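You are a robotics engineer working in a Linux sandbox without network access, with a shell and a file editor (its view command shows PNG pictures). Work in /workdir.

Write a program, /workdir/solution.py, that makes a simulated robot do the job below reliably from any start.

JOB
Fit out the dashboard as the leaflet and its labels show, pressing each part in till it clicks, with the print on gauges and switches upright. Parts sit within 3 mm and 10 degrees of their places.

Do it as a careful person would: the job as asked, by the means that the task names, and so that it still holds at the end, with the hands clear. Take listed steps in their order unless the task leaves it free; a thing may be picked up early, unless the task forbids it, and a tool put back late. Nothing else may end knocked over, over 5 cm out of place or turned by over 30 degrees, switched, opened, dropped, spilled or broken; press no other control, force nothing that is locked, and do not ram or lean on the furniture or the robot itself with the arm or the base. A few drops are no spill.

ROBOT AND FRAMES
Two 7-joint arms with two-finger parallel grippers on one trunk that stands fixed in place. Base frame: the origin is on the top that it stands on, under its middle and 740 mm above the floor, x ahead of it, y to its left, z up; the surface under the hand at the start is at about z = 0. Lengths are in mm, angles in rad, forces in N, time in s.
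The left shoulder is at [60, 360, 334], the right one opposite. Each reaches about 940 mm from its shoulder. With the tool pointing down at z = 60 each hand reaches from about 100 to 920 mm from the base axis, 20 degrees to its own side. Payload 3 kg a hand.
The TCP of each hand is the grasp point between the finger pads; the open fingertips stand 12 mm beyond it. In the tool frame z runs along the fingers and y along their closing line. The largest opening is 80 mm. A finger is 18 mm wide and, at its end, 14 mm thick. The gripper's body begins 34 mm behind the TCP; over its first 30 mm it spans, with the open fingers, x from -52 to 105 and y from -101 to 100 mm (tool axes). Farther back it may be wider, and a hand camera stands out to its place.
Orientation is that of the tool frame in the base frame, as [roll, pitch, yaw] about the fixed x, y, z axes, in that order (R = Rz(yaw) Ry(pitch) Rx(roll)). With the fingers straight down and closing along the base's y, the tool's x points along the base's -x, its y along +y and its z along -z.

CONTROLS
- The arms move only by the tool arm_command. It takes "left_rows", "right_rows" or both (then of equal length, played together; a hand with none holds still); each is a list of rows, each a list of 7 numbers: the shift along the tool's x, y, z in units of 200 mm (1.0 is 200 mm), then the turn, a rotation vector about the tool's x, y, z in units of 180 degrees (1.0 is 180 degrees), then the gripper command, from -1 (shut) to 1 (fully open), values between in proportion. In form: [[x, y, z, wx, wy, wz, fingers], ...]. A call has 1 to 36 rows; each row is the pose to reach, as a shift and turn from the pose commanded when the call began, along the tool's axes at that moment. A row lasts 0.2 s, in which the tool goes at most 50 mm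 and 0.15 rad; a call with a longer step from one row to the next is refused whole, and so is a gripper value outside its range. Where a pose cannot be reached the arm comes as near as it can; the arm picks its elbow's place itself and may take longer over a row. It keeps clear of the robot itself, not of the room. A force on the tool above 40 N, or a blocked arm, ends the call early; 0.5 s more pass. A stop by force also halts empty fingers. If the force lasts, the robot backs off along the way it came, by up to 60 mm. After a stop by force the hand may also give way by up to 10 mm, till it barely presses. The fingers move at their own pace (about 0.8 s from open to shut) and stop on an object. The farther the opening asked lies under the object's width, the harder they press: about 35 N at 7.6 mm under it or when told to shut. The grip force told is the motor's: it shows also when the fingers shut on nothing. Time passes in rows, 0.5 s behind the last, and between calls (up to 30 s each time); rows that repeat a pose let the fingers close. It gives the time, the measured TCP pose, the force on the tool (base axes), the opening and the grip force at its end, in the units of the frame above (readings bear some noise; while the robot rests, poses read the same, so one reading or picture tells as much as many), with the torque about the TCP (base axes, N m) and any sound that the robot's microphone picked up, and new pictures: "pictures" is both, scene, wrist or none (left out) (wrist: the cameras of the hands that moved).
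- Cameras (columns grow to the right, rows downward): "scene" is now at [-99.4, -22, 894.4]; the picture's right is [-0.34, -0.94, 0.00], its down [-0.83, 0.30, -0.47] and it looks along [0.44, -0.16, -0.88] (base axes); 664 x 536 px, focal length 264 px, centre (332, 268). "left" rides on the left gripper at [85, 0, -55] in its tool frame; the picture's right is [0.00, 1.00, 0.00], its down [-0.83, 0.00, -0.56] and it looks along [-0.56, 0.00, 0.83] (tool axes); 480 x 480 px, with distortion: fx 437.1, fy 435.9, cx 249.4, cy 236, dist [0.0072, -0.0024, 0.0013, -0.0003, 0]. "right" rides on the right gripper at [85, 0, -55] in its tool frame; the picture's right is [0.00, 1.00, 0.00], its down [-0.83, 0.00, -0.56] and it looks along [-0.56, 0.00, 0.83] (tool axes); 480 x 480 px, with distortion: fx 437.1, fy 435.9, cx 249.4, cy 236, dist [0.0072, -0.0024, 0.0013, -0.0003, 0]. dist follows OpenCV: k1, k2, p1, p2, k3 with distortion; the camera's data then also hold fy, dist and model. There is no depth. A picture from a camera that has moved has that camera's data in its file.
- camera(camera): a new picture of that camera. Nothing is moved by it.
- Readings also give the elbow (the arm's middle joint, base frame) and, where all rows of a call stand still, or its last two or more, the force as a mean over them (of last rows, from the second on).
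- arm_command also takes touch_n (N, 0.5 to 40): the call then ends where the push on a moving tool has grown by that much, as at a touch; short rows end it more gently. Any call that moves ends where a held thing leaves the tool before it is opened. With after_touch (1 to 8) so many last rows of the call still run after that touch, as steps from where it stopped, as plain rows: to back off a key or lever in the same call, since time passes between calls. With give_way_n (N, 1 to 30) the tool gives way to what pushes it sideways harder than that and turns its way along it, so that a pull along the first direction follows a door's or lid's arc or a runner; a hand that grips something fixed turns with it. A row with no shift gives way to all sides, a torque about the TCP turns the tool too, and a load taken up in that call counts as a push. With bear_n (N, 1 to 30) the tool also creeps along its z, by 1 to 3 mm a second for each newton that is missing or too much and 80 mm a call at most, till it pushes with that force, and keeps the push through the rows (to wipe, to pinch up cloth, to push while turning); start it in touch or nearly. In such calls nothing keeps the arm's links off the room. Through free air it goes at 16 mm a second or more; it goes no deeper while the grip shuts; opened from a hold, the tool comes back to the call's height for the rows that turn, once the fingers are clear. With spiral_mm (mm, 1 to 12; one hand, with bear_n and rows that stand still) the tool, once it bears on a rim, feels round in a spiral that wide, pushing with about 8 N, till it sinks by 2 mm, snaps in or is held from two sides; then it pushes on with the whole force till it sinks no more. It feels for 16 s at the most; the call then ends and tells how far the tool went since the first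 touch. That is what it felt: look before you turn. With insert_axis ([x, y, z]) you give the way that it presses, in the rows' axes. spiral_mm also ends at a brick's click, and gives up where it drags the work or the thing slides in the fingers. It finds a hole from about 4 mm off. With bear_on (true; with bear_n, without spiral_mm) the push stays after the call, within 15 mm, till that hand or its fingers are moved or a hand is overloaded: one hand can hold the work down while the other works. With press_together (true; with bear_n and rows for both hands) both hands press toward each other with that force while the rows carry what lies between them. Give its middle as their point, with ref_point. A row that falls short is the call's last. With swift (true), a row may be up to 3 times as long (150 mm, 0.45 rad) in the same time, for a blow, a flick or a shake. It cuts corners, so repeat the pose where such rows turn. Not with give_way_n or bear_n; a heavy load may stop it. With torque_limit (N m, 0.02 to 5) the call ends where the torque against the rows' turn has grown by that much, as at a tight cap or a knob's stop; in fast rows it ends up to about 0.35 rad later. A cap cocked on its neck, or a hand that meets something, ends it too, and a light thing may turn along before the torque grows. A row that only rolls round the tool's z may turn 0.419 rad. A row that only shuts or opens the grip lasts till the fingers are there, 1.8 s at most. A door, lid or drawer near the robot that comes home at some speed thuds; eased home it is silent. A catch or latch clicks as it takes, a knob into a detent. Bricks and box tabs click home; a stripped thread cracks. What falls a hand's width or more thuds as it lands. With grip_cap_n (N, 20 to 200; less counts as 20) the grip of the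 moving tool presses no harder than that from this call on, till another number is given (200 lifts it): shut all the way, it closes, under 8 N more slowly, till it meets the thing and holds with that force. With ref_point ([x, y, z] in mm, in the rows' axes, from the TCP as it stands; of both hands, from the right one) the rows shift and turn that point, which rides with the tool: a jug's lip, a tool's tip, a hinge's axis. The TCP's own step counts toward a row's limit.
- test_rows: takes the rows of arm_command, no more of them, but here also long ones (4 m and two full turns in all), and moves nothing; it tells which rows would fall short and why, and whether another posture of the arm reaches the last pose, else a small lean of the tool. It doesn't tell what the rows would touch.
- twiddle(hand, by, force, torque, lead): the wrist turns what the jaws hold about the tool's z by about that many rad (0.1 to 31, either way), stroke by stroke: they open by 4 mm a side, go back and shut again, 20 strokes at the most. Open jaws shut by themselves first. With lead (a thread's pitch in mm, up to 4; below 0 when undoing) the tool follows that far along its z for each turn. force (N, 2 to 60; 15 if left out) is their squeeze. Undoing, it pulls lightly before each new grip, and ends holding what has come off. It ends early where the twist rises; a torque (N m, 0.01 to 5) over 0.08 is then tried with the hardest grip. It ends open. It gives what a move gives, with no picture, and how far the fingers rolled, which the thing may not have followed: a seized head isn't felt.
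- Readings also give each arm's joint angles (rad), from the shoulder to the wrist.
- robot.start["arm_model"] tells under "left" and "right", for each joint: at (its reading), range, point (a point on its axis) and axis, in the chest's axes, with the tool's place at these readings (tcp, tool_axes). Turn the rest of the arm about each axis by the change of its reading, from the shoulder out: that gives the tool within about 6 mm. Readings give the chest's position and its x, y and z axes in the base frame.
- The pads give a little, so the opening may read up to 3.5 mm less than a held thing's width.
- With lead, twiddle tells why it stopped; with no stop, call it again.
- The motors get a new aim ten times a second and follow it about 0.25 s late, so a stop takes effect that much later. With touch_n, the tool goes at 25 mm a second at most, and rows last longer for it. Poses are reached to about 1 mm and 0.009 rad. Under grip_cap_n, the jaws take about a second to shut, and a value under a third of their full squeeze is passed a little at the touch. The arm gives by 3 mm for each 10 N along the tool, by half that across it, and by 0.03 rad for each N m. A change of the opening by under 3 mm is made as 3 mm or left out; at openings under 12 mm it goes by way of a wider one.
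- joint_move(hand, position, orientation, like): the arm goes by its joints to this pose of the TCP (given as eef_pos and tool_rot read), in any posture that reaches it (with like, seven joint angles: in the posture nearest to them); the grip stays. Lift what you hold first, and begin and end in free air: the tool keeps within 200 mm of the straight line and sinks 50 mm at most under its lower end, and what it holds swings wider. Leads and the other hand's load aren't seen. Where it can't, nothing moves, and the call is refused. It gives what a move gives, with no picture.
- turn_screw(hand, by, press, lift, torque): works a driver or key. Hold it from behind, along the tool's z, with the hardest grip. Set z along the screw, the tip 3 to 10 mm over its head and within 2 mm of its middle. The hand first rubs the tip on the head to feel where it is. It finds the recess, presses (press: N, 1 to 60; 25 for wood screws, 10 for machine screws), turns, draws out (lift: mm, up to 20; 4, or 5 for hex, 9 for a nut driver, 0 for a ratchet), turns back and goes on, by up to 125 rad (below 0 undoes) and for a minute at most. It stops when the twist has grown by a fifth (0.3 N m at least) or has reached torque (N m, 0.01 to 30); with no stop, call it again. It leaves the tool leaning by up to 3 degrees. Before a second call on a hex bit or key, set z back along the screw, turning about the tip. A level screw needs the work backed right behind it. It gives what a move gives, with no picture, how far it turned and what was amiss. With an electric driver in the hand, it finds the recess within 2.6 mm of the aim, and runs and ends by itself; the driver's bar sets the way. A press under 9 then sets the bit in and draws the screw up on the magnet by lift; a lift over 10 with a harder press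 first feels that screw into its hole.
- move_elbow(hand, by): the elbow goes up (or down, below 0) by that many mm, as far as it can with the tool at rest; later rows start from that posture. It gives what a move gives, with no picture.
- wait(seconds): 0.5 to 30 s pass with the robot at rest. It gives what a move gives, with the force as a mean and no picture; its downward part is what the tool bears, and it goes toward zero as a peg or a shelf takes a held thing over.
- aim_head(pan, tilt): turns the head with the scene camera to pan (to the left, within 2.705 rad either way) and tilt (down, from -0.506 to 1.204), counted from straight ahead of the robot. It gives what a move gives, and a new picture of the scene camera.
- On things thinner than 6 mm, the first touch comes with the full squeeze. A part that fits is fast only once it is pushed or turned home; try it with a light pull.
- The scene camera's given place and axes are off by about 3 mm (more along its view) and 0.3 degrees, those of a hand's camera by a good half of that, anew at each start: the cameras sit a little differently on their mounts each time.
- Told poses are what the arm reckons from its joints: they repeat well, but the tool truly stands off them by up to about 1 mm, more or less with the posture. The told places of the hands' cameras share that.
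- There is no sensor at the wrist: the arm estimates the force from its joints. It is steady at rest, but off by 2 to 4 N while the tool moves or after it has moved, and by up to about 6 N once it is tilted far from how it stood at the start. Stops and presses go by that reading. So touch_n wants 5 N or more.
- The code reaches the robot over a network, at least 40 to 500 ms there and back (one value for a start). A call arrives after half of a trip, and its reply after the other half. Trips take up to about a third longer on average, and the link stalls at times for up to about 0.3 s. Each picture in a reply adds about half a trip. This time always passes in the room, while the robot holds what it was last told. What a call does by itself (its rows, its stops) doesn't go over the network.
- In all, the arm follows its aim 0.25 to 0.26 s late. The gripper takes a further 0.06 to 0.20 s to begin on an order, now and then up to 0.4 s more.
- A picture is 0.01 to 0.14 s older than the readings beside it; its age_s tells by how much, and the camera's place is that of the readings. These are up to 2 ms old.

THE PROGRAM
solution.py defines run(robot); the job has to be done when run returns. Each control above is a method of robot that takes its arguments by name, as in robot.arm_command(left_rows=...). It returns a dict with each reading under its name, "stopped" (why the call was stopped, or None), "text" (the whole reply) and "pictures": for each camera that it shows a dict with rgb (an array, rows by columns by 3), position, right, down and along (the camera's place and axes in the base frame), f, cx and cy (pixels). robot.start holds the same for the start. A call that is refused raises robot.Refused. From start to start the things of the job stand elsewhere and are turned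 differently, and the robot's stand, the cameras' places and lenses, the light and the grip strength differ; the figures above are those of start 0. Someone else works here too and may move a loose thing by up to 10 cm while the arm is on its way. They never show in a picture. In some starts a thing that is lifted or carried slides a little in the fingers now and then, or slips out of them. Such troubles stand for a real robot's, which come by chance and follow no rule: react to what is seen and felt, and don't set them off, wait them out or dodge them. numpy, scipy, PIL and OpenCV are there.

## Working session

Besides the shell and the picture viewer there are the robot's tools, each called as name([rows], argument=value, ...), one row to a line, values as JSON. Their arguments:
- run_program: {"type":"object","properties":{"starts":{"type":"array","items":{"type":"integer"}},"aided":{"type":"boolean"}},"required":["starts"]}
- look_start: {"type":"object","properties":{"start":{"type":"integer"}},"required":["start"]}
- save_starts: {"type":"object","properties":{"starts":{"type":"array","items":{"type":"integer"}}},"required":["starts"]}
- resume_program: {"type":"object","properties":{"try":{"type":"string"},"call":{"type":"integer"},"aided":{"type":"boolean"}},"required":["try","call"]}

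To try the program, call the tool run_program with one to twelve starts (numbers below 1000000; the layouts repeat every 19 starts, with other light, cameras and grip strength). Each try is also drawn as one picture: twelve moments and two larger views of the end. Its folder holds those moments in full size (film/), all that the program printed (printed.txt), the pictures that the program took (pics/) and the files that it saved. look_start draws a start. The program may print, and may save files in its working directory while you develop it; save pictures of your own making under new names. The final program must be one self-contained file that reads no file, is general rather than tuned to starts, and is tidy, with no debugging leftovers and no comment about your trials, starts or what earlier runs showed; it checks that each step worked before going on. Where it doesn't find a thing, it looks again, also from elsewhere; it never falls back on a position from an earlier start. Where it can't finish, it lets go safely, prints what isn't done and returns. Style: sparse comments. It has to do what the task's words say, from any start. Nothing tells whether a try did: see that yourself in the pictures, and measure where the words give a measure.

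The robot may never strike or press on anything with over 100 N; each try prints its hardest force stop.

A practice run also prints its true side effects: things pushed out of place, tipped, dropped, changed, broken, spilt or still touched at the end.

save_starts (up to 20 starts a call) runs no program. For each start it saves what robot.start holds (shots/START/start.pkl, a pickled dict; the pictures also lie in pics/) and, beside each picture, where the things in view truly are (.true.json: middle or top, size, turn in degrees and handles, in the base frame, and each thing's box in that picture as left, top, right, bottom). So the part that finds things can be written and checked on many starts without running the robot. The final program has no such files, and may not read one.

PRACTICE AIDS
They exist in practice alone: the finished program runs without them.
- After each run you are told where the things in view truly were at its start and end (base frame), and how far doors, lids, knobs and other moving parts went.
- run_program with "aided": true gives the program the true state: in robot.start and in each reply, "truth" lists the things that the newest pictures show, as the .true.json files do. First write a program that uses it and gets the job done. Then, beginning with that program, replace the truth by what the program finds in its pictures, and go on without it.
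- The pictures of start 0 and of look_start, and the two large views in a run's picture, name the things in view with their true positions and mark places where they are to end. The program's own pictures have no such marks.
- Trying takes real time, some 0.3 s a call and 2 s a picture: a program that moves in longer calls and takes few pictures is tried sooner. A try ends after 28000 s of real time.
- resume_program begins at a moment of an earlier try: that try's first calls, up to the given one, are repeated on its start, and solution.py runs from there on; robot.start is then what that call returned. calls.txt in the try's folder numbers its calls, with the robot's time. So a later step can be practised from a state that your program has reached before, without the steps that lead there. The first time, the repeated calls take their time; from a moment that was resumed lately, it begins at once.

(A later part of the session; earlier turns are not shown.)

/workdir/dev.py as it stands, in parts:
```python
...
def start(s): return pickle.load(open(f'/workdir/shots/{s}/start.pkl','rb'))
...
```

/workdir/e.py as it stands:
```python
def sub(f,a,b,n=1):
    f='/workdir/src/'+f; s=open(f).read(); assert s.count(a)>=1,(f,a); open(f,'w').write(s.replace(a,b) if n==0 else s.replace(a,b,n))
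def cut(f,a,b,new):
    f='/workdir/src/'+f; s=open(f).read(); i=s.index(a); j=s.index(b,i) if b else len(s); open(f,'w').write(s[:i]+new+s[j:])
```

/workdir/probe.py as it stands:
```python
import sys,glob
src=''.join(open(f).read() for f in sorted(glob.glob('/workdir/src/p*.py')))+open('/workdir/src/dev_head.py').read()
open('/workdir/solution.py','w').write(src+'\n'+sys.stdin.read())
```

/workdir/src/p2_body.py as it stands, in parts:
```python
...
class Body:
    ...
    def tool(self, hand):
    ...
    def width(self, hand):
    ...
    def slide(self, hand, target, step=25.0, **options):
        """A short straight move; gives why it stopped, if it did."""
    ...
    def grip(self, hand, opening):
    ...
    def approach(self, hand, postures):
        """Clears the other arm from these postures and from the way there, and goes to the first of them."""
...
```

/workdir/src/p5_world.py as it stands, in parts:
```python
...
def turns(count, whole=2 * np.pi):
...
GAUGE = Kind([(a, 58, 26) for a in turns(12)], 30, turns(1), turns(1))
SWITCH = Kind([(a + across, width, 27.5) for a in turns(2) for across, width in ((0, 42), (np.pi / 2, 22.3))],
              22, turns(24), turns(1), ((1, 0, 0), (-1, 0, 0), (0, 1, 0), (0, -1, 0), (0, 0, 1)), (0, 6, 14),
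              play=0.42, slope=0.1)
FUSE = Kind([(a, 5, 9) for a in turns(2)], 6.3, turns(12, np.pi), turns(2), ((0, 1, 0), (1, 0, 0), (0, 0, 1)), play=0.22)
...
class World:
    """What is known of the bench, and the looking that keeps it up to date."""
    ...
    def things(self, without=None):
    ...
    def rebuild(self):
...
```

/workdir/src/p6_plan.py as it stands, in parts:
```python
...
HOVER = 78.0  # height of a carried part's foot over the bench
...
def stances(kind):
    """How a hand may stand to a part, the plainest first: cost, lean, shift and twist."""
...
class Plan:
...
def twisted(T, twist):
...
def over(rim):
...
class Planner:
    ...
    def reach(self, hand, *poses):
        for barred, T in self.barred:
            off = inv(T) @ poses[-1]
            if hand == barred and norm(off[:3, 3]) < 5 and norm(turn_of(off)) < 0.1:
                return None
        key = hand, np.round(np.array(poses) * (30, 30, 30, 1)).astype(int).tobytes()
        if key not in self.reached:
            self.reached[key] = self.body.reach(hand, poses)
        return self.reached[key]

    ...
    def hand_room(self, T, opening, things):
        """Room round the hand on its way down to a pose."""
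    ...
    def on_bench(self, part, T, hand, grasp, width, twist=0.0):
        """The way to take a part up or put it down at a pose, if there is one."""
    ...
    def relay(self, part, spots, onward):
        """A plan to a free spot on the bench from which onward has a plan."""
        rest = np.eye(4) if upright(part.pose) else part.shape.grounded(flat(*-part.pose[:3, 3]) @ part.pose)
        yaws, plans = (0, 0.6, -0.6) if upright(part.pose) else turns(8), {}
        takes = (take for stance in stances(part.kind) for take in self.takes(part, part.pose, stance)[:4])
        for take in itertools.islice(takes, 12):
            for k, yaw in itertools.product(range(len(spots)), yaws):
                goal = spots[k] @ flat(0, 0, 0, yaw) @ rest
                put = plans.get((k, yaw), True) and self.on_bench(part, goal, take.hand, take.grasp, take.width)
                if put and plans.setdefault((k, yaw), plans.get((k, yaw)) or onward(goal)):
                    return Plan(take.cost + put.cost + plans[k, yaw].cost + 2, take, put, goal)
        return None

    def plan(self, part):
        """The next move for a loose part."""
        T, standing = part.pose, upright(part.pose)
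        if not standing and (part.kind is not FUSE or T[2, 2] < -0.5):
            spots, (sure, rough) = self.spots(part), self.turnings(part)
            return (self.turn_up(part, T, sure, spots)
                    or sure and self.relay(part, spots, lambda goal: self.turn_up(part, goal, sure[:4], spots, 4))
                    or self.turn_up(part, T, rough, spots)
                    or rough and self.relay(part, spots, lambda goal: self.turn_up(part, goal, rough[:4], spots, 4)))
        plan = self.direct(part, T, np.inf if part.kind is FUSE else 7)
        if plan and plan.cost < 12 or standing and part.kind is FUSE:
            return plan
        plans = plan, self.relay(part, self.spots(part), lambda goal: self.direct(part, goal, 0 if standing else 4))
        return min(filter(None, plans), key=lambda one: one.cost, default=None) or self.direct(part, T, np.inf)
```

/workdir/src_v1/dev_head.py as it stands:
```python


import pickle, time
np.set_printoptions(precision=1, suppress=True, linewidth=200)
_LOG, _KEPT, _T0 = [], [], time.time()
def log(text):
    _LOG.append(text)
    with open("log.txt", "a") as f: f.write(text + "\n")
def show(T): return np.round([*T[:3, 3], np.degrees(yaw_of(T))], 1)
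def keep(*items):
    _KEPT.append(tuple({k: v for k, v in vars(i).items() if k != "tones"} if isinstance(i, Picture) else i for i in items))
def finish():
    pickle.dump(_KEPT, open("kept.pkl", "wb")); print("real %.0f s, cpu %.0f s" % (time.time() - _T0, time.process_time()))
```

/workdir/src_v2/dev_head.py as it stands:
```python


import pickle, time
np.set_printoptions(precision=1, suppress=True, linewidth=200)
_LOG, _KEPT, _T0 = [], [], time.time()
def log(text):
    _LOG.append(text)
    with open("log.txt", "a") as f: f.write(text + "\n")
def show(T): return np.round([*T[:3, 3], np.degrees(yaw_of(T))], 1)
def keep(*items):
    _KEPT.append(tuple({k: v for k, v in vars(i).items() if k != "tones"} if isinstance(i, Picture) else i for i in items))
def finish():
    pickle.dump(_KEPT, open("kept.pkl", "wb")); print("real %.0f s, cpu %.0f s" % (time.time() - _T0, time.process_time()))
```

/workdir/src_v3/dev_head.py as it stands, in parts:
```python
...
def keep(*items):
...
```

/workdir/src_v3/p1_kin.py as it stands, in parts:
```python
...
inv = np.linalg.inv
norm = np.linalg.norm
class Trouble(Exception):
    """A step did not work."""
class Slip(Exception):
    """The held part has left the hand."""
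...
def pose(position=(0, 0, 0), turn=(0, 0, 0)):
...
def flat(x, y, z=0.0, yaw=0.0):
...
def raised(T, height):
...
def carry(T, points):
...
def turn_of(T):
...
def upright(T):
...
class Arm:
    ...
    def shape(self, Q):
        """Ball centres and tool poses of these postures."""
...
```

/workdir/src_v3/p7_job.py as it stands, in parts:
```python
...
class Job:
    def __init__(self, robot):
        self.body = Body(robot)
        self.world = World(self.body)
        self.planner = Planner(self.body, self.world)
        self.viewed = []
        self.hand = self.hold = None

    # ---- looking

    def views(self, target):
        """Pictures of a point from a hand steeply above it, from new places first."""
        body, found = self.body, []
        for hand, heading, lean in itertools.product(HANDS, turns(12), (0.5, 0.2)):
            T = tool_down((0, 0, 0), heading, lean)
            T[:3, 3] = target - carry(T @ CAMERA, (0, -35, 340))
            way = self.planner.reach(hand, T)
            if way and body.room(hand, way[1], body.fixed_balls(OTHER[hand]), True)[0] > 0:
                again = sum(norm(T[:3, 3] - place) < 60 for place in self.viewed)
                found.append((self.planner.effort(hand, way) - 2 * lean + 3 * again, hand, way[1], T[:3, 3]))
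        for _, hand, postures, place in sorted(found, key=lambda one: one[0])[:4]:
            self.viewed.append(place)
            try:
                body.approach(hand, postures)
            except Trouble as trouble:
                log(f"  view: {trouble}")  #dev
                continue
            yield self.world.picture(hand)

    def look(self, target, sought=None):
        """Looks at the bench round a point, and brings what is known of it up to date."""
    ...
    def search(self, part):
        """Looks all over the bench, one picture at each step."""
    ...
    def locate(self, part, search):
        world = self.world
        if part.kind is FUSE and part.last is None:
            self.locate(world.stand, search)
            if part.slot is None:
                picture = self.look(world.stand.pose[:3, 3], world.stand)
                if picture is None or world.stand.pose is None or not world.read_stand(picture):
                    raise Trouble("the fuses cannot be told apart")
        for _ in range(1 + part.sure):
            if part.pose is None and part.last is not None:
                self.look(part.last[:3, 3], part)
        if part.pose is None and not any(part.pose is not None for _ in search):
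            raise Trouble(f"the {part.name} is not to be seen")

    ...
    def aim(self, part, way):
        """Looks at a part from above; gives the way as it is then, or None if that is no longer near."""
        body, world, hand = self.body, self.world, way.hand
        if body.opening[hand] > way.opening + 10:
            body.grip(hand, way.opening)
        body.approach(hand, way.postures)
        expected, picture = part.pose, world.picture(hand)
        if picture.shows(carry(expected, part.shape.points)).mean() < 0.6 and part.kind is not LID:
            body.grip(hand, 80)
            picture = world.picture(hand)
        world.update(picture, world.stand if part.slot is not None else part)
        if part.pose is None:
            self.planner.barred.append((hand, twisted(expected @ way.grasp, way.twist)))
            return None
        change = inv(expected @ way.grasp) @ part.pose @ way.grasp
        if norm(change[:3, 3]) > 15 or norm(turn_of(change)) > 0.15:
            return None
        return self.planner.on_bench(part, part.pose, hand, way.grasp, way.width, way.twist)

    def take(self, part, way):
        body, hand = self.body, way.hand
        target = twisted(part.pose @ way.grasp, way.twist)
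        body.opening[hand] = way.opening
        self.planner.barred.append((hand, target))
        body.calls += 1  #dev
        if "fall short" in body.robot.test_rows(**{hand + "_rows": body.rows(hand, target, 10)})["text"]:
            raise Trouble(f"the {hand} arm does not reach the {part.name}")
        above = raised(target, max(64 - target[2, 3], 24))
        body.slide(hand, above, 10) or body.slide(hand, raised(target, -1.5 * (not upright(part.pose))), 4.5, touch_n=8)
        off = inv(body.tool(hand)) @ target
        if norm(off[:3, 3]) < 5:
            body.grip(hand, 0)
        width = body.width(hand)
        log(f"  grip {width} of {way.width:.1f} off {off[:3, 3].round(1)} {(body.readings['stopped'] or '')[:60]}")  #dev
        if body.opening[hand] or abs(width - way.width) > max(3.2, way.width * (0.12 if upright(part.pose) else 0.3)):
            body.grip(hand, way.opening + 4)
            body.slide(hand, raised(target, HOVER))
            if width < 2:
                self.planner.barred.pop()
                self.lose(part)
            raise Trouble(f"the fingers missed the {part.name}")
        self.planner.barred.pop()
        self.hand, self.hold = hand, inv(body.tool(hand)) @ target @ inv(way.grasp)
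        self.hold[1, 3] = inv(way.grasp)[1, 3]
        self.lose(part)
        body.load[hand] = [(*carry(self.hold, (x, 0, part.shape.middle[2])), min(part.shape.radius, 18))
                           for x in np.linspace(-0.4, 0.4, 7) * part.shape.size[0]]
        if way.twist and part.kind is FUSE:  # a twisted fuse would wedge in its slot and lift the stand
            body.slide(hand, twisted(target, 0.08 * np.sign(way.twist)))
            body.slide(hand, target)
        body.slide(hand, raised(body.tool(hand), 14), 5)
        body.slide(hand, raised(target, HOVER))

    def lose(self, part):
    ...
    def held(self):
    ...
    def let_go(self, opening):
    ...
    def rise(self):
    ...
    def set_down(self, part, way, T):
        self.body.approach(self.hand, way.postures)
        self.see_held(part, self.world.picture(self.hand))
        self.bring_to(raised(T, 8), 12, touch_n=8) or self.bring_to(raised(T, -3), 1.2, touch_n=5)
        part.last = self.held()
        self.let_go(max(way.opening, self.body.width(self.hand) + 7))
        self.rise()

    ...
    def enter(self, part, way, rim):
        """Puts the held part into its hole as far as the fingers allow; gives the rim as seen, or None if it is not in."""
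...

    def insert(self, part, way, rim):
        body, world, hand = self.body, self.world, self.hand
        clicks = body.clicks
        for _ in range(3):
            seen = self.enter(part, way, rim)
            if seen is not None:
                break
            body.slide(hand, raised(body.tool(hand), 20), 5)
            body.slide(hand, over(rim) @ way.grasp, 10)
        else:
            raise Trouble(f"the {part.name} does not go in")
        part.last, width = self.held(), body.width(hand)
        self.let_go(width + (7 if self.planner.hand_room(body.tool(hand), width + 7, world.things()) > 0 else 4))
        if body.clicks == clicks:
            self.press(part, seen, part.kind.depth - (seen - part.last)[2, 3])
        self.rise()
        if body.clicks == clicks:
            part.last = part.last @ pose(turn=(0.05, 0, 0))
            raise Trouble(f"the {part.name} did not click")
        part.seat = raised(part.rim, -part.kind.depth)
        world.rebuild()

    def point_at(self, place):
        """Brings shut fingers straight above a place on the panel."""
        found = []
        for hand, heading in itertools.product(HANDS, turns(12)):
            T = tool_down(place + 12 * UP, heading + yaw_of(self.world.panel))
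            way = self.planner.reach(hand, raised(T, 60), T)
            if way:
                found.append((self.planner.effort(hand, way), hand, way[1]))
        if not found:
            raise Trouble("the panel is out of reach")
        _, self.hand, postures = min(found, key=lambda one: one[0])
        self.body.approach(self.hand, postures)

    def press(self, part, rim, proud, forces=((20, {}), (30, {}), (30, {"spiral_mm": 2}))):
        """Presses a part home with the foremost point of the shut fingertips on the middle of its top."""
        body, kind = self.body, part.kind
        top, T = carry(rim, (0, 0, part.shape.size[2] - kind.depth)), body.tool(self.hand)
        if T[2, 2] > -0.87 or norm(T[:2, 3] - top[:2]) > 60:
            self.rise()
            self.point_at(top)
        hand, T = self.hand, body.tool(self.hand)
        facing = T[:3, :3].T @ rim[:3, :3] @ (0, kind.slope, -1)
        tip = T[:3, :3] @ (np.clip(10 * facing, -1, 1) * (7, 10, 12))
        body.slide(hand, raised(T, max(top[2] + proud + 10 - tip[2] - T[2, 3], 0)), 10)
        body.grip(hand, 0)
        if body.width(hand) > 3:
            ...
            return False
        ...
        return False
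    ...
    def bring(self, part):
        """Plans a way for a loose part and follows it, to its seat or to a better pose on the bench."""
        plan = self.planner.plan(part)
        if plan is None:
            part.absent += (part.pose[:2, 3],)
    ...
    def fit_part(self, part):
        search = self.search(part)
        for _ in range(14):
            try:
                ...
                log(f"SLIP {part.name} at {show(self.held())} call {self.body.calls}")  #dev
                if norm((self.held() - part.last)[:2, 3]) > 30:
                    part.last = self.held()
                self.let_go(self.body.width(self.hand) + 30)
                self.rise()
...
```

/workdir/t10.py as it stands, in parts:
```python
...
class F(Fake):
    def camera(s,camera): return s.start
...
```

```bash
cd /workdir && python - <<'E'
from e import *
cut('p6_plan.py','        yaws, plans = (0, 0.6','    def plan(self','''        yaws = (0, 0.6, -0.6) if upright(part.pose) else turns(8)
        goals = dict(enumerate(spot @ flat(0, 0, 0, yaw) @ rest for spot in spots for yaw in yaws))
        takes = (take for stance in stances(part.kind) for take in self.takes(part, part.pose, stance)[:4])
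        for take in itertools.islice(takes, 12):
            for k, goal in list(goals.items()):
                put = self.on_bench(part, goal, take.hand, take.grasp, take.width)
                plan = put and onward(goals.pop(k))
                if plan:
                    return Plan(take.cost + put.cost + plan.cost + 2, take, put, goal)
        return None

''')
f='p7_job.py'
sub(f,'        self.hand = self.hold = None\n','        self.hand = self.hold = None\n        self.clicks = 0  # heard up to the last grip\n')
sub(f,'''                self.look(part.last[:3, 3], part)
''','''                self.look(part.last[:3, 3], part)
                part.fell |= part.pose is None
''')
sub(f,'''        body.approach(hand, way.postures)
        expected, picture''','''        self.planner.barred.append((hand, twisted(part.pose @ way.grasp, way.twist)))
        body.approach(hand, way.postures)
        expected, picture''')
sub(f,'''            self.planner.barred.append((hand, twisted(expected @ way.grasp, way.twist)))
            return None
''','''            return None
        self.planner.barred.pop()
''')
sub(f,'''        body.slide(hand, above, 10) or body.slide(hand, raised(target, -1.5 * (not upright(part.pose))), 4.5, touch_n=8)
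''','''        below = raised(target, -1.5 * (part.kind is FUSE and not upright(part.pose)))
        body.slide(hand, above, 10) or body.slide(hand, below, 4.5, touch_n=8)
''')
sub(f,'''            body.slide(hand, raised(target, HOVER))
            if width < 2:''','''            body.slide(hand, raised(target, HOVER))
            part.fell = True
            if width < 2:''')
sub(f,'''        self.hold[1, 3] = inv(way.grasp)[1, 3]
''','''        self.hold[1, 3] = inv(way.grasp)[1, 3]
        self.clicks, part.fell = body.clicks, True
''')
cut(f,'    def insert(self','    def point_at','''    def insert(self, part, way, rim):
        body, world, hand = self.body, self.world, self.hand
        for _ in range(3):
            seen = self.enter(part, way, rim)
            if seen is not None:
                break
            body.slide(hand, raised(body.tool(hand), 20), 5)
            body.slide(hand, over(rim) @ way.grasp, 10)
        else:
            raise Trouble(f"the {part.name} does not go in")
        part.last, width = self.held(), body.width(hand)
        self.let_go(width + (7 if self.planner.hand_room(body.tool(hand), width + 7, world.things()) > 0 else 4))
        self.settle(part, seen)

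    def settle(self, part, rim):
        """Sees to it that a part that stands in its hole has clicked."""
        if self.body.clicks == self.clicks:
            self.press(part, rim, part.kind.depth - (rim - part.last)[2, 3])
        self.rise()
        if self.body.clicks == self.clicks:
            self.clicks = None
            raise Trouble(f"the {part.name} did not click")
        part.seat = raised(part.rim, -part.kind.depth)
        self.world.rebuild()

''')
sub(f,'if T[2, 2] > -0.87 or norm(T[:2, 3] - top[:2]) > 60:','if T[2, 2] > -0.87 or norm((T[:3, 3] - top) * (1, 1, 0.5)) > 70:')
sub(f,'''        plan = self.planner.plan(part)
        if plan is None:''','''        for turn in part.kind.alike if part.fell and self.clicks is not None else ():
            rim = self.world.panel @ part.rim @ flat(0, 0, 0, turn)
            off = inv(rim) @ part.pose
            if norm(off[:2, 3]) < 4 and off[2, 3] < -part.kind.depth / 3 and norm(turn_of(off)) < 0.12:
                self.lose(part)
                return self.settle(part, rim)
        plan = self.planner.plan(part)
        if not plan:''')
sub(f,'''                if norm((self.held() - part.last)[:2, 3]) > 30:
                    part.last = self.held()
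''','''                part.last = self.held()
''')
sub(f,'''        search = self.search(part)
''','''        search, self.clicks = self.search(part), None
''')
sub(f,'self.clicks = 0  # heard up to the last grip','self.clicks = None  # those heard before the part was gripped, till it has been pressed in vain')
sub(f,'''    except Trouble as trouble:
        print("Stopped:", trouble)
''','''    except Exception as trouble:
        import traceback; traceback.print_exc()  #dev
        print("Stopped:", repr(trouble))
''')
E
python build.py && timeout 550 python t10.py 9 12 5 3
```

```text
9  r-24:6 l0:3 r0:4 l0:2 l0:2 l0:2 l0:2 r0:2 Rl-24t-0.4s14:31(8s) r24:5 r12:4 r12:3 r0:3 r0:2 r0:2 r0:2 r0:1 r0:3 r0:2
12  l0:4 l0:3 l12:4 l0:1 l0:2 l0:2 l0:2 l0:2 l0:3 r36t0.2s6:16 r24:6 r0:2 r0:3 r0:4 r-24:4 r0:2 r0:2 l12:5(6s) l0:2
5  r0:4 l0:3 r0:4 l0:1 l0:1 l0:2 l0:2 r0:3 r12:4 r36:5 r24:4 r-12:4 r0:3 r0:2 r0:2 r0:2 r0:2 r0:3 r0:2
3  l0:3 l0:3 r0:4 l0:1 l-12:5 l0:2 l0:3 l-12:3 r-12:4 r24:5 r24:4 r-12:3 r0:3 r0:2 r0:2 r0:2 r0:2 r0:4 r0:2
```

```bash
cd /workdir && cat > drop.py <<'E'

def _rnd(job):
    if not hasattr(job, "rnd"):
        job.rnd = np.random.default_rng(int(job.body.robot.start["pictures"]["scene"]["rgb"].sum()) % 9973)
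        w = np.array([WEIGHT(p) for p in job.world.parts], float)
        job.drops = {job.world.parts[k].name: job.rnd.choice(3, p=WHERE) for k in job.rnd.choice(len(w), COUNT, False, w / w.sum())}
        log(f"drops {job.drops}")
    return job.rnd
def _drop(self, part, where):
    rnd = _rnd(self)
    if self.drops.get(part.name) != where: return
    del self.drops[part.name]
    T = self.body.tool(self.hand)
    shift = np.append(rnd.normal(0, 35, 2), 12) if where == 1 else np.append(rnd.normal(0, 2, 2), -20) if where == 2 else np.zeros(3)
    k = 0.3 if where == 2 else 1
    self.body.slide(self.hand, flat(*shift) @ T @ pose(turn=(rnd.normal(0, .06 * k), rnd.normal(0, .15 * k), 0)))
    log(f"DROP {part.name} {where}")
    self.body.load[self.hand] = []
    self.body.grip(self.hand, self.body.width(self.hand) + 8)
    raise Slip()
_take, _enter, _measure, _picture, _log = Job.take, Job.enter, World.measure, World.picture, log
def take(self, part, way):
    _take(self, part, way); _drop(self, part, 0)
def enter(self, part, way, rim):
    if self.drops.get(part.name):
        self.body.approach(self.hand, way.postures); _drop(self, part, self.drops[part.name])
    return _enter(self, part, way, rim)
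_TRUTH = []
def picture(self, camera, data=None):
    if data is None:
        self.body.calls = getattr(self.body, "calls", 0) + 1
        reply = self.body.robot.camera(camera=camera); data = reply["pictures"][camera]; _TRUTH[:] = reply.get("truth", [])
    return _picture(self, camera, data)
def measure(self, picture, part, centre, radius, fallen=False):
    t = time.process_time(); ok = _measure(self, picture, part, centre, radius, fallen)
    if fallen:
        word = part.name.split()[-1]
        at = carry(part.pose, part.shape.middle) if ok else part.last[:3, 3]
        near = sorted((x for x in _TRUTH if x["name"].split()[-1] == word), key=lambda x: norm((np.array(x["centre"]) - at)[:2]))
        log(f"  fallen {part.name} {ok} middle {at.round(0)} true {[np.round(x['centre']).tolist() for x in near[:2]]} cpu {time.process_time() - t:.0f}")
        if not ok: keep("none", part.name, picture, part.last, 0, self.things(part))
    return ok
def log(text):
    _log(text)
    if time.process_time() > 1500: raise SystemExit("cpu")
Job.take, Job.enter, World.measure, World.picture = take, enter, measure, picture
E
python - <<'E'
import json,glob
d=json.load(open(glob.glob('/workdir/shots/0/pics/*scene.true.json')[0])); print(d['things'][3])
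E
(cat drop.py; cat <<'E'
COUNT, WHERE = 2, (0.5, 0.3, 0.2)
def WEIGHT(p): return 3 if p.kind is GAUGE else 3 if p.kind is SWITCH else 0.7 if p.kind is FUSE else 2
E
) | python probe.py
```

```text
{'name': 'rocker switch', 'centre': [310.0, -129.0, 18.0], 'size': [25.0, 47.0, 36.0], 'yaw': -73.0, 'tilt': 0, 'foot_top_z': [0.0, 37.0], 'box': [316, 270, 329, 285]}
```

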